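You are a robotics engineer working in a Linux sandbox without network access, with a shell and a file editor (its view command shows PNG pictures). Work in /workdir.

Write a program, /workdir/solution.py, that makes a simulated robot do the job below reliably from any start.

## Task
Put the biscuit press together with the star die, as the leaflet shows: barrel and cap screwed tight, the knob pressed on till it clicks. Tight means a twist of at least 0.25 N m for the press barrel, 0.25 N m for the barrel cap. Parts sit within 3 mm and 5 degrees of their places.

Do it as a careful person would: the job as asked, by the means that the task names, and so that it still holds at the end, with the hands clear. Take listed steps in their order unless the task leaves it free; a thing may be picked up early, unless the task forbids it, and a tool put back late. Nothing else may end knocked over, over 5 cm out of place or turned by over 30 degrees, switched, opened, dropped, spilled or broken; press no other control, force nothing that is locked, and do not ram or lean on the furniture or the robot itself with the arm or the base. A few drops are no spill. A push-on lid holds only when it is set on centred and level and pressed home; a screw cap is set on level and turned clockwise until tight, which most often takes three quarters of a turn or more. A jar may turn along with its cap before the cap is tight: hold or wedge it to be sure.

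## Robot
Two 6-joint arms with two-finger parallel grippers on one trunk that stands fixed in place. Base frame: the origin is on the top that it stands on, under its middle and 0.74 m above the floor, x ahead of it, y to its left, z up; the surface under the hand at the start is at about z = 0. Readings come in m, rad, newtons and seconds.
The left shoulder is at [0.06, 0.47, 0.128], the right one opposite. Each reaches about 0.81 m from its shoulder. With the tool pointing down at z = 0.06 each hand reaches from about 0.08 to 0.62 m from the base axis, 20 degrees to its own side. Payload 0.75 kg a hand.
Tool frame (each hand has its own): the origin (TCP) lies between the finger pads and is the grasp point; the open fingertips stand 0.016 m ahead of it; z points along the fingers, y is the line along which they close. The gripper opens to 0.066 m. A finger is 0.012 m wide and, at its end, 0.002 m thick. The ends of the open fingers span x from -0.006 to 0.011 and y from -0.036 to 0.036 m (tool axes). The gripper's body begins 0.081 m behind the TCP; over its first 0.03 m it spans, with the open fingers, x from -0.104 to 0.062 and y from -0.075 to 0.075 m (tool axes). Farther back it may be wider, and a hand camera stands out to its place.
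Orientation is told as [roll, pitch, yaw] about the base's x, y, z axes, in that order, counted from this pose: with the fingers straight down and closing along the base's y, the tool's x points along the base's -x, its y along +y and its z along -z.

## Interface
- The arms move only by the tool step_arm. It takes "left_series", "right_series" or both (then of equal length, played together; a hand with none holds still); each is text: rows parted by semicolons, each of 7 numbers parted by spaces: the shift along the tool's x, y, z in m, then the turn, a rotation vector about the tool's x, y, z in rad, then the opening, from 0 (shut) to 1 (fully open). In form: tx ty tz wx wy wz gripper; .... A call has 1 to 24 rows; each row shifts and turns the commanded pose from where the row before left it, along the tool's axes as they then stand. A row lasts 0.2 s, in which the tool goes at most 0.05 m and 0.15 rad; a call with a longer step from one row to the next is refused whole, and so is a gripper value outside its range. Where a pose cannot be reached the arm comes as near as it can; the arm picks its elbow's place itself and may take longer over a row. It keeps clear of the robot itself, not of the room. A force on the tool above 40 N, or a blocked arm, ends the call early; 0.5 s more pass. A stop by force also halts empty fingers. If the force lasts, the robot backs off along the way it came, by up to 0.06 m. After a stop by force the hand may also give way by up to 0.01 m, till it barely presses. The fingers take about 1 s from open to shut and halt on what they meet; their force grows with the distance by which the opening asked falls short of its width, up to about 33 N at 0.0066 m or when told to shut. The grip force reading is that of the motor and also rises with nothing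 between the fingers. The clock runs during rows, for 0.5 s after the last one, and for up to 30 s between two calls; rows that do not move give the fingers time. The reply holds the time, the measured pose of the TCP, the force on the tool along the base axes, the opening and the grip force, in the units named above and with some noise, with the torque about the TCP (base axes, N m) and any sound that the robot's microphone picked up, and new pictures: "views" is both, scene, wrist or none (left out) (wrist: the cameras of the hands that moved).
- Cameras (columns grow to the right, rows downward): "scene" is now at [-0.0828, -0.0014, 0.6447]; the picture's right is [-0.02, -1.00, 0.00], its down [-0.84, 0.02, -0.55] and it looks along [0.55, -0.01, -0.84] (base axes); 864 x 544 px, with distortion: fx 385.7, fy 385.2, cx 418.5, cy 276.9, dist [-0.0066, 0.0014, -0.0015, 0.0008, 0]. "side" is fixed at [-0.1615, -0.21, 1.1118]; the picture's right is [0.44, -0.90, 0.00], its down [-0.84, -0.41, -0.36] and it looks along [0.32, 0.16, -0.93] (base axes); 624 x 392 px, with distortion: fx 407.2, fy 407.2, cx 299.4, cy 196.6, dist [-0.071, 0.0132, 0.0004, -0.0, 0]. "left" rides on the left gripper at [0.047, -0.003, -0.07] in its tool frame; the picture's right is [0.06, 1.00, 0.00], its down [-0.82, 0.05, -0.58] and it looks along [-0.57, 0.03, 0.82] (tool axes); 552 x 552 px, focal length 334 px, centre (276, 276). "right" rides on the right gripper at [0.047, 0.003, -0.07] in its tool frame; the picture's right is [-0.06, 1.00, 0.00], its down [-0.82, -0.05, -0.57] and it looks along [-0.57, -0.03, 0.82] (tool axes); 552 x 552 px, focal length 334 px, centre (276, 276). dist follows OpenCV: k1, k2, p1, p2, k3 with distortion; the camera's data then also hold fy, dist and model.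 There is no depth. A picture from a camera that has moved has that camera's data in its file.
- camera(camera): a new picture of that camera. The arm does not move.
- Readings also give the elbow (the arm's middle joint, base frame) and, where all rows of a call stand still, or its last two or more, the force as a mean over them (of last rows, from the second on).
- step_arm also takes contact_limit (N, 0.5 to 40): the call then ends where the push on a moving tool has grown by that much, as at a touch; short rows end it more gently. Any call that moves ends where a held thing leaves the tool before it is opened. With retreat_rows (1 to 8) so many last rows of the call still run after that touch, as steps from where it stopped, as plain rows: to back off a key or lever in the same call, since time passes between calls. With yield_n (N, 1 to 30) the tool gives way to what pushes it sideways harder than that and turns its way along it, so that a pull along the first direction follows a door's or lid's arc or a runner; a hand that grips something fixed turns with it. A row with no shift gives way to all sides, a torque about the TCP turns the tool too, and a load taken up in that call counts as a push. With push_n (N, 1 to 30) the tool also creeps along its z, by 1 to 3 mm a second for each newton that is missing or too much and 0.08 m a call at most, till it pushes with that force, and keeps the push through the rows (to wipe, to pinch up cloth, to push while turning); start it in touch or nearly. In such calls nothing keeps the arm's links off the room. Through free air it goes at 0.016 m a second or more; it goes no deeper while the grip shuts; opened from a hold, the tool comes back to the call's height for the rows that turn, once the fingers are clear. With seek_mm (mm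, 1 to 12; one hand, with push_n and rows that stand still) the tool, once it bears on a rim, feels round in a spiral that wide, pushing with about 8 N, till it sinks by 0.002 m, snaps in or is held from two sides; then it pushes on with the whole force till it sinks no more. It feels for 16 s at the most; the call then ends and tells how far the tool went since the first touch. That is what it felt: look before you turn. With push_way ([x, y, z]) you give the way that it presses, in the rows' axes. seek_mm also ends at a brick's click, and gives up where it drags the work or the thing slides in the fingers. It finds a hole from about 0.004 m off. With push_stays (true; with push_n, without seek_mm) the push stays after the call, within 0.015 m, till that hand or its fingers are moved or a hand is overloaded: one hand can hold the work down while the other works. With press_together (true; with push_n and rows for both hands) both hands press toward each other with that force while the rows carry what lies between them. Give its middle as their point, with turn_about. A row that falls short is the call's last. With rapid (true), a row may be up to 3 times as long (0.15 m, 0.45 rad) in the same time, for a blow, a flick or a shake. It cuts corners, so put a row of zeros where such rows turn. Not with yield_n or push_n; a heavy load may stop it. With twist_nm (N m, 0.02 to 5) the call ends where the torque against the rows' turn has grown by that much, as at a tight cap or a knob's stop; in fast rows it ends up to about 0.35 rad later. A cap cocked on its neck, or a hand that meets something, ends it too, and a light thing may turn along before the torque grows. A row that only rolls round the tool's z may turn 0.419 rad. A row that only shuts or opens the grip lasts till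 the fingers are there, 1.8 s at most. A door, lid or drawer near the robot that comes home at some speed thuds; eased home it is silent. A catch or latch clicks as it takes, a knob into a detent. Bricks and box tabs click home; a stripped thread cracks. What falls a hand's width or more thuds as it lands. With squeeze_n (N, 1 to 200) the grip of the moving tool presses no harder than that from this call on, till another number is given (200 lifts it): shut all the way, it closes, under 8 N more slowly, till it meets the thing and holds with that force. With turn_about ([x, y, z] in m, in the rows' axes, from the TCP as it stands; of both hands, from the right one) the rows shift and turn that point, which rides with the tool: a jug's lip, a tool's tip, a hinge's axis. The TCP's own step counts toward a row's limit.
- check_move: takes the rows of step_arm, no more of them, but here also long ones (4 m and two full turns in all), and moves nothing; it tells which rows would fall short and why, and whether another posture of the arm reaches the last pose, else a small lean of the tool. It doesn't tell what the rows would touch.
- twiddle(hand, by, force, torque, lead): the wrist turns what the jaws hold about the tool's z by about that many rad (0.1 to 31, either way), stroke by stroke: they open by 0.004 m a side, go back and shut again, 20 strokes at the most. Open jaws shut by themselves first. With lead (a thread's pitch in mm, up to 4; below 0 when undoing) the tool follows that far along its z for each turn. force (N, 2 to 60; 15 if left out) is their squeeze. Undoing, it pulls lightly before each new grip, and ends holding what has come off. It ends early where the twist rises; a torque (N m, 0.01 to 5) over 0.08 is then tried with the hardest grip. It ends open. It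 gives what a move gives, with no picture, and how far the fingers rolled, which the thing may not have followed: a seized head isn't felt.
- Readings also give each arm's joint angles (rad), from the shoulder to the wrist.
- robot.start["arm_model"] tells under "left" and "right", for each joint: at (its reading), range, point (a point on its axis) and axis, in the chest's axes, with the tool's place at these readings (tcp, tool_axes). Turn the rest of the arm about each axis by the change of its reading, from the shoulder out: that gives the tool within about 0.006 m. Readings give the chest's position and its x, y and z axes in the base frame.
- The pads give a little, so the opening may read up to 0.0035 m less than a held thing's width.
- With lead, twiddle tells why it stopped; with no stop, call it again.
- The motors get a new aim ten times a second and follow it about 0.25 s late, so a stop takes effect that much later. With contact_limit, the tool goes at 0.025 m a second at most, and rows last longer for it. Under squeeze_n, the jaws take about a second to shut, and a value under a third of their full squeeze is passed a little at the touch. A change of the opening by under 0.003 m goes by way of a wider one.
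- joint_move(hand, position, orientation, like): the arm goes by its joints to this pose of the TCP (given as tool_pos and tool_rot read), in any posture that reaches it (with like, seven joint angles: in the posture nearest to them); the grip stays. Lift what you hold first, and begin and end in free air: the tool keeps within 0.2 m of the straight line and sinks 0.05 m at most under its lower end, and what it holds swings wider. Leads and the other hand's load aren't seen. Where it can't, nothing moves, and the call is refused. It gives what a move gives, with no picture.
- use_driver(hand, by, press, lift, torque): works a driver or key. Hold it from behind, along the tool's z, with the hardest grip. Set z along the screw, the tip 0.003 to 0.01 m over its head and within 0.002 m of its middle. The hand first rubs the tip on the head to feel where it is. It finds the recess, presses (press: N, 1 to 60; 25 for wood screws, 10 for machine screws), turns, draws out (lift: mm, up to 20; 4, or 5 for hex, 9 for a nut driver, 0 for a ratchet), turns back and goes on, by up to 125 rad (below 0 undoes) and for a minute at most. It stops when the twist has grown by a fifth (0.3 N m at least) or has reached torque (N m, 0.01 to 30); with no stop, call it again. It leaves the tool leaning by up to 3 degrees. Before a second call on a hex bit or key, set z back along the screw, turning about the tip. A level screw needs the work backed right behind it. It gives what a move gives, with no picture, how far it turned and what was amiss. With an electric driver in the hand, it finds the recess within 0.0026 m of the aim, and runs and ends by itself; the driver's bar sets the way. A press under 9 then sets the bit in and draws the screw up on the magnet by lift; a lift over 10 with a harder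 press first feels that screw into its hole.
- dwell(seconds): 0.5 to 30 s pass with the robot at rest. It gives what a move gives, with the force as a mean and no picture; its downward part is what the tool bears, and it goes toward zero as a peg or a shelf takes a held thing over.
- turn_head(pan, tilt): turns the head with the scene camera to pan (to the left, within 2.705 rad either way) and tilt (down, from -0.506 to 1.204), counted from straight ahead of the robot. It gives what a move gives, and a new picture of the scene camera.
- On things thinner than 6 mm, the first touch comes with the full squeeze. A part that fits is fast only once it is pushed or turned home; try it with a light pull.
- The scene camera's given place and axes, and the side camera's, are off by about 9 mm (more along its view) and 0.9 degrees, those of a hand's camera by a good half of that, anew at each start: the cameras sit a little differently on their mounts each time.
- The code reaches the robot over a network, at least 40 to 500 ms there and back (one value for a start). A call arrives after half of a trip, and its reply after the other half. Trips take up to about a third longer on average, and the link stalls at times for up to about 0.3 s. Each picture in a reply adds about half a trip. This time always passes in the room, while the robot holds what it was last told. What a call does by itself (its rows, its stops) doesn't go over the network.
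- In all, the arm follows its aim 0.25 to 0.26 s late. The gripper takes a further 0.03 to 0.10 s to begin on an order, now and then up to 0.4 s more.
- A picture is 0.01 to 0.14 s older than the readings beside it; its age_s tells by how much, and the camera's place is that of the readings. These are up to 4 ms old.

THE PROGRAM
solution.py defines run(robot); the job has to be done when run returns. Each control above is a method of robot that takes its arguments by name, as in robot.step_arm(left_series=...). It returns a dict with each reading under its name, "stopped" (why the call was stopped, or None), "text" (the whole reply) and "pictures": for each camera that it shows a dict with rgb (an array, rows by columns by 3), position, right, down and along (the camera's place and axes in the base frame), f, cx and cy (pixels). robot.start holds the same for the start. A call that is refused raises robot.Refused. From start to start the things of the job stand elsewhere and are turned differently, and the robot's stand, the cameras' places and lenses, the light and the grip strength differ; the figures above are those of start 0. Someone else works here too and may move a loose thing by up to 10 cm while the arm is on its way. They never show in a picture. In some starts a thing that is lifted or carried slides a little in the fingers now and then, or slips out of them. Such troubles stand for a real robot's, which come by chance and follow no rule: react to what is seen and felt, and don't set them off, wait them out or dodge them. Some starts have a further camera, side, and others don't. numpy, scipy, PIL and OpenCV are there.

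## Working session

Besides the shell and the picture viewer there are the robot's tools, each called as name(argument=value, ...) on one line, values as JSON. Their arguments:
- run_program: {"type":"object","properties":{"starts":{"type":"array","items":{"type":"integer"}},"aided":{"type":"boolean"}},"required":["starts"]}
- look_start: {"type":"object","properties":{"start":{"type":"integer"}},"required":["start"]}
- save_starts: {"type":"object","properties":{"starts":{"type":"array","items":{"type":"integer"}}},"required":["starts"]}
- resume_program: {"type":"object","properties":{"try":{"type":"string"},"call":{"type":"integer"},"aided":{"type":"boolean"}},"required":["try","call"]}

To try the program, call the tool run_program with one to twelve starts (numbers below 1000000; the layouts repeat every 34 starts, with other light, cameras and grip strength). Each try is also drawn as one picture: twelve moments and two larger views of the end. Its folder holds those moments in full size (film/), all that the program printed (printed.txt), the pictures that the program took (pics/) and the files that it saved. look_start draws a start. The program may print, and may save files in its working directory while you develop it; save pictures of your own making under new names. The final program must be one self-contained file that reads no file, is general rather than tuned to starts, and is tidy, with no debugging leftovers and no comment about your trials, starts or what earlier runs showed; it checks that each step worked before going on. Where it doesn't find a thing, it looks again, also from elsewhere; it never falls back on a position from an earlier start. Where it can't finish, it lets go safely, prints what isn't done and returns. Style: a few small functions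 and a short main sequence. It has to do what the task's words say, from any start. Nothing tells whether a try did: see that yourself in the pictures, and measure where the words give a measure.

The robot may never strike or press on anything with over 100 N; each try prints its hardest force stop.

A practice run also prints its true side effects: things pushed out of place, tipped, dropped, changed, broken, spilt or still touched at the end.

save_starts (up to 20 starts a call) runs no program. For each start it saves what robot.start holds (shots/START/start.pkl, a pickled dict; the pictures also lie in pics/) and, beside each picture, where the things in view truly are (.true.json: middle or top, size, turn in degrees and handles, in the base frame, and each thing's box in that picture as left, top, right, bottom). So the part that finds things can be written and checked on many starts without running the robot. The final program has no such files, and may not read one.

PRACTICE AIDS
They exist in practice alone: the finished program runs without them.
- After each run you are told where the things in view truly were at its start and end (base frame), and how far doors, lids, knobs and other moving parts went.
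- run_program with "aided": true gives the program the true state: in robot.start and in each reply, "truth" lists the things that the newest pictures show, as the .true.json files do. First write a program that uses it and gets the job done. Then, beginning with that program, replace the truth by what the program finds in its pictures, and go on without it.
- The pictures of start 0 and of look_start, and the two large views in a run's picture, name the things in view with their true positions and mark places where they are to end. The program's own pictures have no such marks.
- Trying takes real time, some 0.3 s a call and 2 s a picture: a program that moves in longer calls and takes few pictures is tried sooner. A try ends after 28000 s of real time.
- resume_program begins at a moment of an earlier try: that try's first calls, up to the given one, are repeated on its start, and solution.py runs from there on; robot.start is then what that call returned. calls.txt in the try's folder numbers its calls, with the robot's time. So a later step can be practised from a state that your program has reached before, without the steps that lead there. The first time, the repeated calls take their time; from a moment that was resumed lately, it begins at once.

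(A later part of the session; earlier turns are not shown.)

```bash
cd /workdir && sed -n 446,965p solution.py
```

```text
# ---------------------------------------------------------------- the arms

MOUNT = {"left": nudge([0.0473, -0.00285, -0.07005, -0.4899, -0.4614, 1.4589]),
         "right": nudge([0.0473, 0.00285, -0.07005, -0.4691, -0.4976, 1.5737])}
FULL_OPENING = 0.066
SLACK = np.array([0, 0.06, 0.03, 0, -0.06, 0])
HAND_BLOCKS = [corners((-30, 30), (-75, 75), (-105, -75)) * MM, corners((37, 62), (-14, 14), (-92, -65)) * MM,
               corners((-110, -30), (-25, 25), (-150, -100)) * MM]


def fingers(width):
    """The corners of the two fingers and of their feet in the tool's frame."""
    tip, root = corners((-2, 9), (0, 2), [16.5]), corners((-28, 28), (5, 29), [-55])
    blocks = np.stack([root, tip], 1).reshape(8, 3), corners((-28, 28), (5, 29), (-68, -47))
    return [(block * MM + Y * width / 2) * [1, side, 1] for block in blocks for side in (1, -1)]


def filled(block):
    """Points spread through a block that is given by its eight corners."""
    block = block.reshape(2, 2, 2, 3)
    shares = [np.linspace(0, 1, int(norm(np.diff(block, axis=k)).max() / (15 * MM)) + 2) for k in range(3)]
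    return np.einsum("ai,bj,ck,ijkx->abcx", *[np.c_[1 - share, share] for share in shares], block).reshape(-1, 3)


@functools.lru_cache(None)
def hand_balls(width):
    """Points that stand for the hand, in the tool's frame, and how much room each of them needs."""
    groups = [(filled(finger), 3.5 * MM) for finger in fingers(width)]
    groups += [(filled(block), 10 * MM) for block in HAND_BLOCKS] + [(np.outer(np.arange(12, 22), -Z / 100), 45 * MM)]
    return np.vstack([points for points, _ in groups]), np.concatenate([[room] * len(p) for p, room in groups])


def row_for(step):
    return np.r_[step[:3, 3], turn_vector(step[:3, :3])]


class Arm:
    """One arm. It takes and gives true poses: errors holds those of its joints, base and camera mount."""

    def __init__(self, robot, hand, readings):
        self.robot, self.hand, self.readings = robot, hand, readings
        self.errors, self.opening, self.heard = np.zeros(18), FULL_OPENING, ""
        self.load = {}  # the carried parts' poses in the tool's frame, the gripped one first
        self.home = joints_for(hand, pose(DOWN, SHOULDER[hand] + [0.22, 0, 0.17]))

    def reading(self, name):
        return np.array(self.readings[f"{self.hand}_{name}"])

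    def call(self, control, may_stop=False, **arguments):
        """Works one of the robot's controls; returns why it stopped early, where it may."""
        try:
            reply = getattr(self.robot, control)(**arguments)
        except self.robot.Refused as refusal:
            raise Refusal(f"the {self.hand} arm refused a move: {refusal}") from None
        self.readings.update(reply)
        self.heard += str(reply.get("heard", ""))
        if reply["stopped"] and not may_stop:
            raise Trouble(reply["stopped"])
        return reply["stopped"]

    def base(self, errors):
        return shift(SHOULDER[self.hand]) @ nudge(errors[6:12]) @ shift(-SHOULDER[self.hand])

    def true_pose(self, joints, errors=None):
        errors = self.errors if errors is None else errors
        return self.base(errors) @ tool_pose(self.hand, joints + errors[:6])

    def camera(self, joints, errors=None):
        errors = self.errors if errors is None else errors
        return self.true_pose(joints, errors) @ MOUNT[self.hand] @ nudge(errors[12:])

    def solve(self, tool, near=np.zeros(6)):
        return joints_for(self.hand, inverse(self.base(self.errors)) @ tool, near + self.errors[:6]) - self.errors[:6]

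    @property
    def joints(self):
        """The joint readings, made finer by the reading of the tool's position."""
        rough = np.delete(self.reading("joint angles"), 2) * JOINT_SIGNS[self.hand]
        position, slope = slopes(lambda joints: tool_pose(self.hand, joints)[:3, 3], rough)
        return rough + np.linalg.pinv(slope) @ (self.reading("tool_pos") - position)

    @property
    def tool(self):
        return self.true_pose(self.joints)

    def swing(self, goal):
        """Goes straight to these joint angles."""
        start = self.joints
        stops = np.linspace(start, goal, int(np.max(abs(goal - start) / [0.6, 0.6, 0.6, 1, 1, 2])) + 2)
        for joints in [*filter(usable, stops[1:-1]), goal]:
            tool = tool_pose(self.hand, joints)
            try:
                self.call("joint_move", hand=self.hand, position=tool[:3, 3].tolist(),
                          orientation=Rotation.from_matrix(tool[:3, :3] @ DOWN).as_euler("xyz").tolist(),
                          like=np.insert(joints * JOINT_SIGNS[self.hand], 2, 0).tolist())
            except Refusal:
                self.follow(np.linspace(self.joints, joints, 16)[1:], 0.5)

    def series(self, rows):
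        lines = [" ".join(f"{x:.6f}" for x in [*row, self.opening / FULL_OPENING]) for row in rows]
        return {f"{self.hand}_series": "; ".join(lines)}

    def admits(self, tool):
        """Whether the robot, which keeps the arm well off its own body, has a little room to spare at this pose."""
        tool = shift(unit(SHOULDER[self.hand] * [1, 1, -1] - tool[:3, 3]) * 5 * MM) @ tool
        step = inverse(tool_pose(self.hand, self.joints)) @ tool_pose(self.hand, self.solve(tool))
        return "no clear posture" not in self.robot.check_move(**self.series([row_for(step)]))["text"]

    def play(self, rows, **options):
        for first in range(0, len(rows), 24):
            stopped = self.call("step_arm", **self.series(rows[first:first + 24]), **options)
            if stopped:
                return stopped
        return None

    def follow(self, path, pace=1.0):
        """Takes the tool through the poses of these joint angles."""
        rows, last = [], tool_pose(self.hand, self.joints)
        for joints in path:
            start, end = last, tool_pose(self.hand, joints)
            way = difference(start, end)
            count = int(max(norm(way[:3]) / 0.03, norm(way[3:]) / 0.13) / pace) + 1
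            for share in np.arange(1, count + 1) / count:
                rows.append(row_for(inverse(last) @ between(start, end, share)))
                last = between(start, end, share)
        self.play(rows)

    def line(self, target, pace=0.5):
        start, joints = self.tool, self.joints
        count = int(norm(difference(start, target)) / 0.1) + 1
        self.follow([self.solve(between(start, target, (k + 1) / count), joints) for k in range(count)], pace)

    def hover(self, target):
        """Comes down to the target with the slack of shoulder and elbow taken up."""
        self.line(shift(Z * 0.015) @ target)
        self.follow([self.joints - SLACK, self.joints], 0.5)
        self.line(target, 0.3)

    def creep(self, target, point=np.zeros(3), way=-Z, least=1.5 * MM, push=4.0):
        """Goes to the target in small steps and keeps a point of the tool in line; something in the way ends it.

        Returns the distance that is left.
        """
        unanswered, forces = 0.0, []
        while True:
            miss = apply(target, point) - apply(self.tool, point)
            left = miss @ way
            forces.append(-self.reading("wrist_force") @ way)
            if left < 0.4 * MM or unanswered > 5 * MM or (unanswered > 0 and forces[-1] > np.median(forces) + push):
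                return left
            step = np.clip(left / 4, least, 8 * MM)
            self.line(shift(0.6 * (miss - left * way) + step * way) @ self.tool, 1)
            gone = left - (apply(target, point) - apply(self.tool, point)) @ way
            unanswered = max(0, unanswered + min(step, 2 * MM) - 2.5 * max(gone, 0))

    def seek(self):
        """Presses lightly downward and feels round till the load sinks in."""
        self.play([np.zeros(6)] * 3, push_n=6, seek_mm=4, push_way=(-self.tool[2, :3]).tolist(), may_stop=True)

    def ease(self, bearable=3):
        """Takes the weight of the arm off what it rests on."""
        for _ in range(8):
            if self.reading("wrist_force")[2] < bearable:
                break
            self.line(shift(Z * min(self.reading("wrist_force")[2] - 1, 15) * 0.6 * MM) @ self.tool, 1)

    def grip(self, width):
        self.opening = min(width, FULL_OPENING)
        self.play([np.zeros(6)])

    def view(self, picture):
        view = View(picture)
        view.joints, view.camera = self.joints, self.camera(self.joints)
        for finger in fingers(self.reading("width")):
            view.cover(apply(self.tool, finger), 6)
        return view

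    def look(self):
        self.call("dwell", seconds=0.5)
        return self.view(self.robot.camera(camera=self.hand)["pictures"][self.hand])

    @property
    def gripped(self):
        return next(iter(self.load))

    @property
    def held(self):
        return self.load[self.gripped]

    def carried(self, tool):
        return {name: tool @ held for name, held in self.load.items()}

    def blocks(self):
        """The corners of convex blocks that hold the hand and the forearm."""
        frames = self.base(self.errors) @ link_frames(self.hand, self.joints + self.errors[:6])
        cube = corners(*[(-0.035, 0.035)] * 3)
        joints = [frames[2][:3, 3], frames[4][:3, 3], apply(self.tool, -0.14 * Z)]
        return ([apply(self.tool, block) for block in HAND_BLOCKS + fingers(self.reading("width"))]
                + [np.vstack([cube + start, cube + end]) for start, end in chain(*joints)])


# ---------------------------------------------------------------- keeping clear

def solid(points):
    """The planes that bound the convex hull of these points, with further ones that blunt its sharp edges."""
    ways = unit(np.delete(corners(*[(-1, 0, 1)] * 3), 13, 0))
    planes = np.vstack([ConvexHull(points).equations, np.c_[ways, -(points @ ways.T).max(0)]])
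    return np.unique(planes.round(6), axis=0)


def column(centres, radius):
    """Points on level circles about these centres."""
    return np.vstack([radius * heading(np.arange(12) * np.pi / 6) + centre for centre in centres])


FLOOR = np.array([[0, 0, 1, 3 * MM]])
TRUNK = [column([[0, 0, 0], [0, 0, 0.045]], 0.048), column([[0, 0, 0.04], [-0.16, 0, 0.55]], 0.03)]
TRUNK += [column(corners([back, 0.06], [y], [0, top]), radius)
          for y in (0.47, -0.47) for back, radius, top in ((-0.1, 0.122, 0.034), (0.05, 0.092, 0.15))]
SAG = 12 * MM


class Room:
    """The free room of one arm among convex solids, with its fingers this far apart and a load in them."""

    def __init__(self, arm, solids, width=FULL_OPENING, load=()):
        self.arm, self.planes = arm, np.vstack(solids).astype(np.float32)
        self.firsts = np.cumsum([0] + [len(planes) for planes in solids[:-1]])
        points, needs = hand_balls(round(width, 3))
        self.points = np.vstack([points, *load])
        self.needs = np.r_[needs, np.full(len(self.points) - len(points), 2 * MM), [45 * MM] * 10]

    def distances(self, points, sag=0.0):
        """For each solid, about how far each point lies outside it, if it may sink by sag."""
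        offsets = self.planes[:, 3:] - sag * np.maximum(self.planes[:, 2:3], 0)
        return np.maximum.reduceat(self.planes[:, :3] @ points.T.astype(np.float32) + offsets, self.firsts)

    def gaps(self, joints, sag=0.0):
        """The room that is to spare toward each solid."""
        frames = self.arm.base(self.arm.errors) @ link_frames(self.arm.hand, joints + self.arm.errors[:6])
        forearm = np.linspace(frames[2][:3, 3], frames[4][:3, 3], 10)
        return (self.distances(np.vstack([apply(frames[-1], self.points), forearm]), sag) - self.needs).min(1)

    def clearance(self, joints):
        """The room that is to spare in a quick move, in which the arm sags."""
        return self.gaps(joints, SAG).min()

    def posture(self, tool, near=np.zeros(6)):
        """The joint angles for a tool pose, or None where it is out of reach or the wrist nearly straight."""
        joints = self.arm.solve(tool, near)
        return joints if usable(joints) else None

    def strain(self, tool, retreat):
        """How cramped it is to come to a tool pose from a point that far off; infinite where it cannot be done."""
        joints, worst = np.zeros(6), 0.0
        for share in np.linspace(0, 1, 3 + int(norm(retreat) / 0.05)):
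            joints = self.posture(shift(retreat * share) @ tool, joints)
            gaps = -np.ones(1) if joints is None else self.gaps(joints)
            if gaps.min() < -3.5 * MM:
                return np.inf
            limits = np.r_[joints - JOINT_LOW, JOINT_HIGH - joints, abs(joints[4]) - STRAIGHT_WRIST]
            worst = max(worst, np.exp(-gaps / 0.008).sum() + np.exp(-limits / 0.2).sum() + 0.1 * joints[3] ** 2)
        return worst

    def route(self, start, goal, margin):
        """Postures that lead from start to goal and keep this clearance, except close to those two; or None."""
        ends, random = [(end, self.gaps(end, SAG) - MM) for end in (start, goal)], np.random.default_rng(0)

        def clear(joints):
            needs = np.min([gaps + 0.03 * max(norm(joints - end) - 0.15, 0) for end, gaps in ends], 0)
            return np.all(self.gaps(joints, SAG) > np.minimum(needs, margin))

        def free(a, b):
            count = int(np.max(abs(b - a) / [1, 1, 1, 2, 2, 4]) / 0.025) + 2
            return usable(b) and all(map(clear, np.linspace(a, b, count)))

        if free(start, goal):
            return [goal]
        trees = [[start]], [[goal]]
        steps = [*np.outer([-0.12, -0.25, -0.45], np.eye(6)[1]), *random.normal([0, -0.15, 0, 0, 0, 0], 0.2, (150, 6))]
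        for (count, step), side in itertools.product(enumerate(steps), (0, 1)):
            branch = trees[side][0 if count < 40 else random.integers(len(trees[side]))]
            if free(branch[-1], branch[-1] + step):
                trees[side].append(branch + [branch[-1] + step])
                for other in trees[1 - side][:4] + trees[1 - side][4:][-3:]:
                    out, back = (other, trees[side][-1]) if side else (trees[side][-1], other)
                    if free(out[-1], back[-1]):
                        return out[1:] + back[::-1]
        return None

    def travel(self, goal):
        """Swings to these joint angles, going round what is in the way."""
        for margin in (15 * MM, 5 * MM, -5 * MM) if goal is not None and self.gaps(goal).min() > -6 * MM else ():
            path = self.route(self.arm.joints, goal, margin)
            if path:
                for joints in path:
                    self.arm.swing(joints)
                return
        raise Trouble(f"the {self.arm.hand} arm finds no free way")


# ---------------------------------------------------------------- calibration on the boards

BOARD_SIZES = np.array([[0.2, 0.22], [0.2, 0.17]])
BOARD_TOP, BOARD_ROUNDING = 8 * MM, 2 * MM
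ARM_DOUBTS = np.r_[0.03, 0.012, 0.012, 0.07, 0.03, 0.05, [0.004] * 3, [0.006] * 3, [0.004] * 3, [0.008] * 3]
DOUBTS = np.r_[ARM_DOUBTS, ARM_DOUBTS, [0.008] * 3, [0.015] * 3, [0.02, 0.02, 0.1] * 2]


def tealness(view):
    """Higher on the boards than on the table, and not a number on things of other colours."""
    red, green, blue = np.moveaxis(view.rgb + 4, -1, 0)
    teal = np.log(green / red)
    teal[(green < 45) | (blue < green / 2) | (teal < -0.35) | (teal > 0.55) | (view.covered > 0)] = np.nan
    return teal


def find_boards(view):
    """The rough place (x, y, yaw) of each board."""
    grid = corners(np.arange(-0.1, 0.65, 0.004), np.arange(-0.6, 0.6, 0.004), [BOARD_TOP]).reshape(-1, 300, 3)
    teal = sample(tealness(view), view.project(grid), np.nan)
    plan = np.nan_to_num(np.clip((teal - np.nanpercentile(teal, 30)) / 0.08 - 1, -1, 1))
    window, boards = corners(*[np.arange(-45, 46) * 0.004] * 2, [0]).reshape(91, 91, 3), []
    for size in BOARD_SIZES:
        tries = []
        for yaw in np.arange(-30, 31, 3) * DEG:
            outside = (abs(window @ turn(Z * yaw))[..., :2] - size / 2).max(-1)
            score = cv2.filter2D(plan, -1, -np.sign(outside) * (abs(outside) < 0.024), borderType=cv2.BORDER_CONSTANT)
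            tries.append((score.max(), *grid.reshape(-1, 3)[score.argmax(), :2], yaw))
        boards.append(max(tries)[1:])
        plan[(abs(apply(inverse(level(*boards[-1])), grid))[..., :2] < size / 2).all(-1)] = -1
    return np.array(boards)


def board_edges(boards, eye):
    """Points where the sight lines graze the boards' far edges, and the ways out over those edges."""
    points, outs = [], []
    for board, size in zip(boards, BOARD_SIZES):
        for out, along in ((X, Y), (-X, Y), (Y, X), (-Y, X)):
            edge = (out + np.outer(np.linspace(-0.9, 0.9, 20), along)) * np.r_[size / 2, 0]
            points.append(apply(level(*board, BOARD_TOP), edge))
            outs.append(np.tile(turn(Z * board[2]) @ out, (20, 1)))
    points, outs = np.vstack(points), np.vstack(outs)
    ahead, below = ((points - eye) * outs).sum(1, keepdims=True), eye[2] - BOARD_TOP
    return points + BOARD_ROUNDING * (unit(outs * below + Z * ahead) - outs - Z), outs, ahead[:, 0] > 0.003


def measure_boards(view, boards, reach):
    """Which of the boards' edge points are found within reach pixels, where, and the edges' normals."""
    points, outs, far = board_edges(boards, view.camera[:3, 3])
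    pixels, normals = view.across(points, np.cross(outs, Z))
    normals *= np.sign((normals * (view.project(points + outs * MM) - pixels)).sum(1, keepdims=True))
    offsets = np.arange(-reach - 4, reach + 5)[:, None]
    profile = sample(tealness(view), pixels[:, None] + normals[:, None] * offsets, np.nan)
    windows = np.lib.stride_tricks.sliding_window_view(profile, 9, axis=1)
    drop = np.nan_to_num(windows[..., :4].mean(2) - windows[..., 5:].mean(2))
    best = windows[np.arange(len(points)), drop.argmax(1)]
    inside, outside = best[:, :3].mean(1), best[:, 6:].mean(1)
    fine = (best[:, 2:7].sum(1) - 5 * outside) / (inside - outside + 1e-9) - 2.5
    found = (drop.max(1) > 0.1) & (abs(fine) < 1.5) & (far | (reach > 10))
    return found, (pixels + normals * (drop.argmax(1) - reach + fine)[:, None])[found], normals[found]


def adjust(arms, scene, views, boards):
    """Finds the errors of the arms and of the scene camera, and the boards' places, that explain the pictures.

    Returns the boards' places and the median miss in pixels for each camera.
    """
    x, given = np.zeros(len(DOUBTS)), scene.camera
    cameras = [(scene, 2, lambda x: given @ nudge(x[36:42]))]
    cameras += [(view, k, lambda x, k=k, view=view: arms[k].camera(view.joints, x[18 * k:18 * k + 18]))
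                for k in range(2) for view in views[k]]
    for reach in (60, 40, 25, 15, 8, 5, 3, 3, 3):
        matrix, pull, misses = np.diag(DOUBTS ** -2), -x / DOUBTS ** 2, [[], [], []]
        for view, k, camera in cameras:
            view.camera = camera(x)
            found, pixels, normals = measure_boards(view, boards + x[42:].reshape(2, 3), reach)

            def offsets(x):
                points = board_edges(boards + x[42:].reshape(2, 3), view.camera[:3, 3])[0][found]
                return ((view.project(points, camera(x)) - pixels) * normals).sum(1)

            miss, slope = slopes(offsets, x)
            spread = max(reach / 3 - 0.6, 0.4)
            weight = 1 / (spread ** 2 + miss ** 2) / 4
            matrix += slope.T @ (slope * weight[:, None])
            pull -= slope.T @ (miss * weight)
            misses[k] += list(abs(miss))
        x = x + np.linalg.solve(matrix, pull)
    for view, _, camera in cameras:
        view.camera = camera(x)
    arms[0].errors, arms[1].errors = x[:18], x[18:36]
    return boards + x[42:].reshape(2, 3), [np.median(miss) if len(miss) > 40 else np.inf for miss in misses]


def board_views(room, boards, count, random):
    """Pictures of the boards from many postures of an arm."""
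    arm, view, postures = room.arm, room.arm.look(), []
    for _ in range(5000):
        place = [random.uniform(0.08, 0.42), np.sign(SHOULDER[arm.hand][1]) * random.uniform(-0.1, 0.42), 0.235]
        slant = turn(heading(random.uniform(0, 2 * np.pi)) * random.uniform(10, 45) * DEG)
        joints = room.posture(pose(slant @ tool_rotation(random.uniform(0, 2 * np.pi)), place))
        if joints is not None and abs(joints[3]) < 1.1 and len(postures) < count and room.clearance(joints) > 0.015:
            camera = arm.camera(joints)
            points, outs, far = board_edges(boards, camera[:3, 3])
            seen = far & view.shows(view.project(points, camera)) & (norm(points - camera[:3, 3]) < 0.55)
            if abs(outs[seen, :2]).sum(0).min() > 16:
                postures.append(joints)
    views = []
    for joints in sorted(postures, key=lambda joints: joints[5]):
        room.travel(joints)
        views.append(arm.look())
    room.travel(arm.home)
    return views


def back_wall(boards, gap):
    return np.array([[-1, 0, 0, boards[:, 0].mean() + gap]])


def calibrate(robot, arms, random):
    """Calibrates both arms and the scene camera; returns the boards' places and the pictures, the scene's first."""
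    for arm in arms:
        arm.errors = np.zeros(18)
        arm.swing(arm.home)
    scene = View(robot.turn_head(pan=0.0, tilt=1.13)["pictures"]["scene"])
    boards = find_boards(scene)
    slope = np.vstack([corners([0.09, 0.4], [-0.5, 0.5], [0]), corners([0.2, 0.4], [-0.5, 0.5], [0.28])])
    behind = solid(slope + X * boards[:, 0].mean())
    solids = [FLOOR - [0, 0, 0, 0.165], behind, back_wall(boards, 0.36)] + [solid(points) for points in TRUNK]
    views = [board_views(Room(arm, solids), boards, 12, random) for arm in arms]
    boards, misses = adjust(arms, scene, views, boards)
    if max(misses) > 0.5:
        raise Trouble("the pictures of the boards do not agree")
    return boards, [scene] + [view for pair in zip(*views) for view in pair]


# ---------------------------------------------------------------- finding things

COLOURS = {  # lower and upper bounds of log(red / green), log(blue / green) and the brightest channel
    "red": ([0.4, -0.6, 0], [3, 0.3, 300]), "yellow": ([-0.15, -4, 120], [0.45, -0.45, 300]),
    "green": ([-3, -3, 60], [-0.28, -0.33, 300]), "blue": ([-3, 0.1, 60], [0, 3, 300]),
    "black": ([-0.3, -0.5, 0], [0.35, 0.3, 125]), "plain": ([-0.3, -0.5, 40], [0.35, 0.2, 300])}
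FOUND = 0.5


def find_leaflet(views, boards):
    """The pose of the leaflet, which stands behind the boards, and the share of its outline that shows."""
    shifts = corners(np.arange(0.06, 0.24, 0.003), np.arange(-0.15, 0.2, 0.003), [0])
    tries = []
    for yaw in np.arange(-18, 19, 1.5) * DEG:
        guess = level(*boards[:, :2].mean(0), yaw)
        scores = scan(LEAFLET, views[:1], guess, shifts)
        tries.append((scores.max(), shift(shifts[scores.argmax()]) @ guess))
    guess = max(tries, key=lambda item: item[0])[1]
    return fit(LEAFLET, best_views(LEAFLET, views, guess), guess, [0.004, 0.004, 0.001, 0, 0, 0.02], guess)


def coloured(view, colour):
    ratios = np.log((view.rgb[..., ::2] + 4) / (view.rgb[..., 1:2] + 4))
    features, (low, high) = np.dstack([ratios, view.rgb.max(-1)]), COLOURS[colour]
    return np.maximum(((features > low) & (features < high)).all(-1), view.covered / np.float32(2))


def proposals(shape, view, rotations, spots):
    """The likeliest poses of a part that rests, turned in one of these ways, on one of these spots."""
    colour, found, cells = coloured(view, shape.colour), [], {}
    edges = (view.edge_maps.max(0) * (1 - view.covered) > 128).astype(np.uint8)
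    pixels, scale = view.project(spots + Z * 0.015), norm(spots - view.camera[:3, 3]) / view.focal[0]
    gaps = sample(cv2.distanceTransform(1 - edges, cv2.DIST_L2, 3), pixels, 1000) * scale
    spots = spots[gaps < shape.corners[:, 0].max() + 5 * MM]
    probes = shape.skin(6 * MM)
    probes = probes[::len(probes) // 16]
    for rotation in rotations:
        offset = shape.resting(rotation)[:3, 3]
        places = spots[sample(colour, view.project(spots[:, None] + offset + probes @ rotation.T), 0).mean(1) > 0.55]
        tiles = view.project(places) // 90 @ [1, 100]
        for tile in np.unique(tiles):
            here = places[tiles == tile]
            scores = scan(shape, [view], pose(rotation, here.mean(0) + offset), here - here.mean(0))
            for _ in range(3):
                best = here[scores.argmax()]
                found.append((scores.max(), tuple(best // 0.03), pose(rotation, best + offset)))
                scores[norm(here - best) < 0.015] = 0
    for _, cell, place in sorted(found, key=lambda item: -item[0]):
        cells.setdefault(cell, []).append(place)
    return [place for places in list(cells.values())[:50] for place in places[:4]]


def best_views(shape, views, place, count=6):
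    """Those views that show the whole part largest."""
    def worth(view):
        return view.shows(view.project(apply(place, shape.hull))).mean() ** 2 / norm(view.camera[:3, 3] - place[:3, 3])
    return sorted(views, key=worth)[-count:]


def search(shape, views, spots, height):
    """The pose of a part that may lie on any of these spots or stand this high above them, or None."""
    lying = [turn(Z * yaw * DEG) @ turn(Y * tilt * DEG) for tilt in shape.tilts for yaw in range(0, 360, 12)]
    results = [(None, FOUND)]
    for count, (view, (rotations, up)) in enumerate(itertools.product(views, (([np.eye(3)], height), (lying, 0)))):
        tries = []
        for guess in proposals(shape, view, rotations, spots + Z * up):
            ray = view.camera[:3, 3] - apply(guess, shape.middle)
            shifts = corners(*[[-1.5, 0, 1.5]] * 2, np.arange(-4, 13, 2)) @ [X, Y, ray / ray[2]] * MM
            near = best_views(shape, views, guess)
            scores = scan(shape, near, guess, shifts)
            tries.append((scores.max(), shift(shifts[scores.argmax()]) @ guess, near))
        for _, guess, near in sorted(tries, key=lambda item: -item[0])[:5]:
            middle = shift(apply(guess, shape.middle))
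            place, share = fit(shape, near, guess, [0.004] * 3 + [0.1] * 3, middle, coarse=(6, 4, 3))
            if norm((spots - apply(place, shape.middle))[:, :2]).min() < 3 * MM:
                results.append((place, share))
        if best_match(results)[1] > 0.75 - 0.01 * count:
            break
    return best_match(results)[0]
```

```bash
cd /workdir && sed -n 964,1285p solution.py
```

```text
# ---------------------------------------------------------------- the table and what is on it

SEARCH_ORDER = ["die", "flower die", "ribbon die", "grip", "cap", "barrel", "plunger", "ring", "knob", "sleeve"]
FALLEN = 10 * DEG
SPARES, CONCENTRIC, REVERSIBLE = ["flower die", "ribbon die"], ["ring", "barrel", "grip", "cap"], ["sleeve"]
STANDS = [corners((-71, -49), (y - 11, y + 11), (0, 13)) * MM for y in (-75, 0, 75)]
STANDS += [corners((12, 88), (y - 3, y + 3), (0, 13)) * MM for y in (6, 44)]


def part_solids(parts):
    """Convex solids that hold these parts; a finger grip that is up on the press may swing round."""
    solids = []
    for name, place in parts.items():
        hull = SHAPES[name].hull
        radius = norm(hull[:, :2])
        if name == "grip" and place[2, 3] > 0.05:
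            solids.append(solid(apply(place, column([0 * Z, 6 * MM * Z], 56 * MM))))
            continue
        pieces = {"plunger": [hull[:, 2] < 0.02, radius < 0.005], "grip": [abs(hull[:, 0]) < 0.011, radius < 0.0305]}
        solids += [solid(apply(place, hull[piece])) for piece in pieces.get(name, [radius >= 0])]
    return solids


def top_of(name, place):
    return apply(place, 2 * SHAPES[name].middle)


def either_way(name, place):
    """Of a part whose two ends are alike, the pose with its top up or toward the nearer shoulder."""
    if name in REVERSIBLE and place[:3, 2] @ (unit(nearer_shoulder(place) - place[:3, 3]) * [1, 1, 0] + Z) < 0:
        return pose(place[:3, :3] @ DOWN, top_of(name, place))
    return place


def screens(*groups):
    return [(SHAPES[name], place) for parts in groups for name, place in parts.items()]


class Bench:
    """The arms, the things that stay put, the poses of the parts, and which of those are on the press."""

    def __init__(self, robot):
        readings = dict(robot.start)
        self.robot, self.random = robot, np.random.default_rng(0)
        self.arms = [Arm(robot, hand, readings) for hand in SHOULDER]
        self.fixtures, self.parts, self.origins, self.press, self.failed = [], {}, {}, [], []

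    def set_up(self):
        """Calibrates the arms, maps the things that stay put and finds the parts."""
        self.boards, views = calibrate(self.robot, self.arms, self.random)
        leaflet, share = find_leaflet(views, self.boards)
        if share < FOUND:
            raise Trouble("the leaflet is not to be seen")
        self.scene_camera, sheet = views[0].camera, apply(leaflet, LEAFLET.hull)
        blocks = [np.vstack([sheet, sheet + X * 0.3])] + TRUNK
        blocks += [apply(level(*self.boards[0]), stand) for stand in STANDS]
        blocks += [apply(level(*board), corners((-1, 1), (-1, 1), (0, 1)) * [*size / 2, BOARD_TOP - 3 * MM])
                   for board, size in zip(self.boards, BOARD_SIZES)]
        self.fixtures = [FLOOR, back_wall(self.boards, 0.38)] + [solid(block) for block in blocks]
        self.find(SEARCH_ORDER, views)

    def everything(self):
        """The poses of all parts, the carried ones too."""
        return {**self.parts, **{name: place for arm in self.arms for name, place in arm.carried(arm.tool).items()}}

    def room(self, arm, without=(), width=None):
        """The room of an arm with its load, leaving out the parts that it is meant to touch."""
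        other = self.arms[arm is self.arms[0]]
        parts = {name: place for name, place in self.everything().items() if name not in [*without, *arm.load]}
        solids = self.fixtures + part_solids(parts) + [solid(block) for block in other.blocks()]
        load = [apply(held, SHAPES[name].skin(8 * MM)) for name, held in arm.load.items() if name not in without]
        return Room(arm, solids, float(arm.reading("width")) if width is None else width, load)

    def off_boards(self, points):
        """How far the points lie outside each board."""
        return np.array([(abs(apply(inverse(level(*board)), points))[:, :2] - size / 2).max(1)
                         for board, size in zip(self.boards, BOARD_SIZES)])

    def ground(self, xs, ys):
        """A grid of points on the table and the boards, and how far they are from the wall, leaflet and robot."""
        spots = corners(xs, ys, [0])
        spots[:, 2] = BOARD_TOP * (self.off_boards(spots).min(0) < 0)
        room = Room(self.arms[0], self.fixtures[1:len(TRUNK) + 3])
        return spots, np.hstack([room.distances(row + Z * 0.015) for row in np.split(spots, len(xs))])

    def height(self, name):
        """How far above the press's foot one of its parts sits."""
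        return norm((self.parts[name] - self.parts["ring"])[:3, 3])

    def unit_of(self, name):
        """A part and those that come along when it is lifted."""
        return [name] + [other for other in self.press if name in self.press and other != name]

    def press_top(self):
        return max(top_of(name, self.parts[name])[2] for name in self.press)

    def over_press(self, place):
        return bool(self.press) and "ring" in self.parts and norm((place - self.parts["ring"])[:2, 3]) < 0.02

    def record(self, name, place):
        """Notes where a part is; the whole press follows any of its close-fitting parts."""
        if name in self.press and name in CONCENTRIC:
            standing = abs((place - self.parts[name])[2, 3]) < 8 * MM and lean(place) < FALLEN
            for other in set(self.press) - {name}:
                slide, fall = shift([*(place - self.parts[other])[:2, 3], 0]), place @ inverse(self.parts[name])
                self.parts[other] = (slide if standing else fall) @ self.parts[other]
        self.parts[name] = place

    def sight(self, name, views, doubt):
        """Measures a part's pose anew from pictures of its place; the newest one must still show it there."""
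        guess, shape = self.parts[name], SHAPES[name]
        for view in views:
            view.screens = screens(self.parts, view.carried)
        place, share = locate(shape, views, guess, doubt, shift(top_of(name, guess)))
        if share < FOUND or fit(shape, views[-1:], place, np.zeros(6), place)[1] < FOUND - 0.1:
            raise Trouble(f"the {name} is not where it was expected", name)
        self.record(name, place)
        return place

    def still_there(self, name, views, least):
        """Whether at least this share of a part's outline shows where the part was last seen."""
        if name not in self.parts:
            return False
        shape, place = SHAPES[name], self.parts[name]
        views = best_views(shape, views, place, 4)
        for view in views:
            view.screens = screens(self.parts)
        return fit(shape, views, place, [0.001] * 3 + [0.01] * 3, shift(place[:3, 3]))[1] > least

    def find(self, names, views):
        """Searches the whole table for these parts."""
        spots, free = self.ground(np.arange(-0.14, 0.68, 0.003), np.arange(-0.56, 0.56, 0.003))
        spots = spots[(free[:2].min(0) > 0.012) & (free.min(0) > -0.015)]
        for name in sorted(SEARCH_ORDER, key=names.__contains__):
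            if name in names:
                place = search(SHAPES[name], views, spots, self.height(name) if name in self.press else 0)
                if place is not None:
                    self.record(name, either_way(name, place))
                elif name in self.press:
                    raise Trouble("the press is not to be seen")
                else:
                    self.parts.pop(name, None)
            for view in views if name in self.parts and name not in self.press else ():
                view.cover(apply(self.parts[name], SHAPES[name].hull), 1)

    def park(self):
        for arm in self.arms:
            if abs(arm.joints - arm.home).max() > 0.1:
                self.room(arm).travel(arm.home)

    def survey(self, suspect):
        """Checks with the arms parked that every part is where it was, and looks for those that are not.

        A part that was let go over the press is left to the closer check of its own step.
        """
        self.park()
        views = [View(self.robot.camera(camera="scene")["pictures"]["scene"])]
        views[0].camera = self.scene_camera
        top = [name for name in self.press if name in CONCENTRIC][-1:]
        loose = [name for name in SEARCH_ORDER if name not in self.press and (name in self.parts or name not in SPARES)]
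        lodged = [name for name in loose if name in self.parts and self.over_press(self.parts[name])]
        lost = [name for name in top + loose
                if name == suspect or not (name in lodged or self.still_there(name, views, 0.45))]
        if lost:
            for arm in self.arms:
                views += board_views(Room(arm, [FLOOR - [0, 0, 0, 0.18]] + self.fixtures), self.boards, 5, self.random)
            lost = [name for name in lost if not self.still_there(name, views, 0.65)]
            for view in views:
                view.screens = []
            self.find(lost, views)


# ---------------------------------------------------------------- choosing grasps and places

SLIGHT, STEEP = (0, 15, -15, 30, -30), (45, -45, 55, -55, 70, -70, 85, -85)
GRASPS = {  # the contact's height on the part and distance ahead of the TCP, the width there, the tilts from its axis
    "ring": [(10, 9, 56, SLIGHT)],
    "die": [(2.5, 13.5, 47, SLIGHT[:3])],
    "barrel": [(93.5, 3, 54, SLIGHT), (58, 9, 47, STEEP[2:])],
    "plunger": [(130, 11, 9, (0, 15, -15, -55, -70, -85)), (130, 11, 9, (-30, -45))],
    "grip": [(3, 10, 60, SLIGHT), (3.5, 13.5, 60, SLIGHT[:3])],
    "cap": [(11.5, 9, 55, SLIGHT)],
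    "sleeve": [(12, 10, 20, SLIGHT + STEEP)],
    "knob": [(21.5, 8, 33, (15, 30)), (21.5, 8, 33, SLIGHT + STEEP), (7, 8, 23, (135, -135))],
}
PLAY, APPROACH, BACK = 14 * MM, 45 * MM, 80 * MM
STROKE = (-2.7, 2.5)  # the range of the wrist's roll that is used for screwing
TIGHT = 0.25  # N m


def hold(height, ahead, azimuth=0.0, tilt=0):
    """The tool's pose in a part's frame; height and ahead are in mm, the tilt in degrees."""
    return pose(tool_rotation(azimuth, tilt * DEG), Z * height * MM) @ shift([-1.5 * MM, 0, -ahead * MM])


def azimuths(name):
    return np.arange(0, 360, 180 if name == "grip" else 15) * DEG


def way_in(tool):
    """The steepest way down that runs between the fingers."""
    return unit(tool[:3, 1] * tool[2, 1] - Z)


def cheapest(options, name):
    cost, *choice = min(options, key=lambda option: option[0], default=[np.inf])
    if cost == np.inf:
        raise NoRoom(name)
    return choice


def drawback(bench, tool):
    """What speaks against a grasp: one finger lower than the other, and that a like one has failed."""
    failures = sum(norm(difference(tool, other) * [20, 20, 20, 1, 1, 1]) < 0.7 for other in bench.failed)
    return 3 * tool[2, 1] ** 2 + (3 * failures if failures < 2 else np.inf)


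def plan_grasp(bench, name, place, goals, rise):
    """The arm, the hold and its width with which a part is best brought from a place down onto one of the goals."""
    lifted, options = apply(shift(Z * 8 * MM) @ place, SHAPES[name].skin(8 * MM)), []
    if bench.room(bench.arms[0], [name] + bench.press).distances(lifted)[len(bench.fixtures):].min() < -2 * MM:
        raise NoRoom(name)
    upward = np.pi / 2 if name == "grip" else np.arctan2(place[2, 1], place[2, 0])
    for arm, (rank, (height, ahead, width, tilts)) in itertools.product(bench.arms, enumerate(GRASPS[name])):
        opening = min(width * MM + PLAY, FULL_OPENING)
        here, there = bench.room(arm, [name], opening), bench.room(arm, bench.unit_of(name), opening)
        for tilt in tilts:
            holds = [hold(height, ahead, upward + azimuth, tilt) for azimuth in azimuths(name)]
            picks = [(here.strain(tool, -way_in(tool) * (APPROACH + 0.02)) + drawback(bench, tool), grasp)
                     for tool, grasp in zip(place @ holds, holds) if tool[2, 2] < -0.5 and abs(tool[2, 1]) < 0.55]
            if goals and min((cost for cost, _ in picks), default=np.inf) < np.inf:
                put = min(there.strain(goal @ grasp, Z * rise) for goal in goals for grasp in holds)
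                options += [(cost + put + abs(tilt) / 60 + rank, arm, grasp, width * MM) for cost, grasp in picks]
    for cost, arm, grasp, width in sorted(options, key=lambda option: option[0])[:40]:
        if cost < np.inf and arm.admits(place @ grasp):
            return arm, grasp, width
    raise NoRoom(name)


def can_move(bench, name, place, goals):
    try:
        return bool(plan_grasp(bench, name, place, goals, APPROACH))
    except NoRoom:
        return False


def plan_put(bench, arm, goals, rise):
    """The pose, of these or turned about their axes, to which the gripped part is best brought from above."""
    room = bench.room(arm, arm.load, min(arm.reading("width") + PLAY, FULL_OPENING))
    goals = [goal @ level(0, 0, azimuth) for goal in goals for azimuth in azimuths(arm.gripped)]
    return cheapest([(room.strain(goal @ inverse(arm.held), Z * rise), goal) for goal in goals], arm.gripped)[0]


def turning_hold(arm, name, place):
    """The straight hold on a part that leaves the wrist a whole stroke to turn."""
    height, ahead = GRASPS[name][0][:2]
    return hold(height, ahead, arm.solve(place @ hold(height, ahead))[5] - STROKE[0])


def plan_turning(bench, name, moves, side):
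    """Which arm turns a part, which one holds the press, how the press is moved for that, and the side hold."""
    options, place = [], bench.parts[name]
    for (worker, helper), move in itertools.product((bench.arms, bench.arms[::-1]), moves):
        above, beside = bench.room(worker, bench.press, FULL_OPENING), bench.room(helper, bench.press, FULL_OPENING)
        cost = sum(above.strain(at @ turning_hold(worker, name, at), Z * rise)
                   for at, rise in ((place, APPROACH + 0.02), (move @ place, 0.01)))
        for azimuth in np.arange(0, 360, 7.5) * DEG:
            grasp = hold(*side[:2], azimuth, side[2])
            tool = shift((move @ bench.parts["ring"])[:3, 3]) @ grasp
            options.append((cost + beside.strain(tool, -tool[:3, 2] * BACK), worker, helper, move, grasp))
    return cheapest(options, name)


def spacing(spots, name, place):
    """How far the spots are from a part, as seen from above."""
    points = apply(place, SHAPES[name].skin(15 * MM))
    return norm(spots[:, None, :2] - points[:, :2]).min(1)


def flat_spots(bench):
    """Spots on the bare table or the plain board, their distances from tall fixtures and from each shoulder."""
    spots, free = bench.ground(np.arange(0, 0.5, 0.01), np.arange(-0.4, 0.401, 0.01))
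    outside, free = bench.off_boards(spots), free.min(0)
    good = (outside[0] > 0.04) & (abs(outside[1]) > 0.04) & (free > 0.05)
    return spots[good], free[good], np.array([norm((spots[good] - at)[:, :2]) for at in SHOULDER.values()])


def choose_site(bench):
    """The spot that both arms reach and where the press has the most room."""
    spots, free, reach = flat_spots(bench)
    cost = np.exp((reach.max(0) - 0.515) / 0.015) + np.exp((0.07 - free) / 0.015)
    for name, place in bench.parts.items():
        if name != "ring" and name not in bench.press:
            crowding = np.exp((0.07 - spacing(spots, name, place)) / 0.02)
            cost += crowding if name in SPARES + ["die", "grip"] else np.minimum(crowding, 1.5)
    return spots[cost.argmin()]


def lying_on(spot, name):
    """The pose of a part that lies on this spot with its top toward the nearer shoulder."""
    shape, way = SHAPES[name], nearer_shoulder(spot) - spot[:3, 3]
    return spot @ shape.resting(turn(Z * np.arctan2(way[1], way[0])) @ turn(Y * shape.tilts[0] * DEG))


def parking_spots(bench, name, count=4):
    """A few poses away from everything else in which a part may be stood."""
    spots, free, reach = flat_spots(bench)
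    site = bench.parts["ring"][:3, 3] if bench.press and "ring" in bench.parts else choose_site(bench)
    room = np.min([free, norm(spots - site) - 0.06] + [spacing(spots, *item) for item in bench.parts.items()
                                                       if item[0] != name], 0)
    carry, goals = norm(spots - bench.everything()[name][:3, 3]), []
    cost = np.exp((0.08 - room) / 0.02) + ((reach.min(0) - 0.38) / 0.2) ** 2 + carry
    for _ in range(count):
        goals.append(shift(spots[cost.argmin()]))
        cost[norm(spots - goals[-1][:3, 3]) < 0.1] = np.inf
    return goals


# ---------------------------------------------------------------- picking, placing and turning
```

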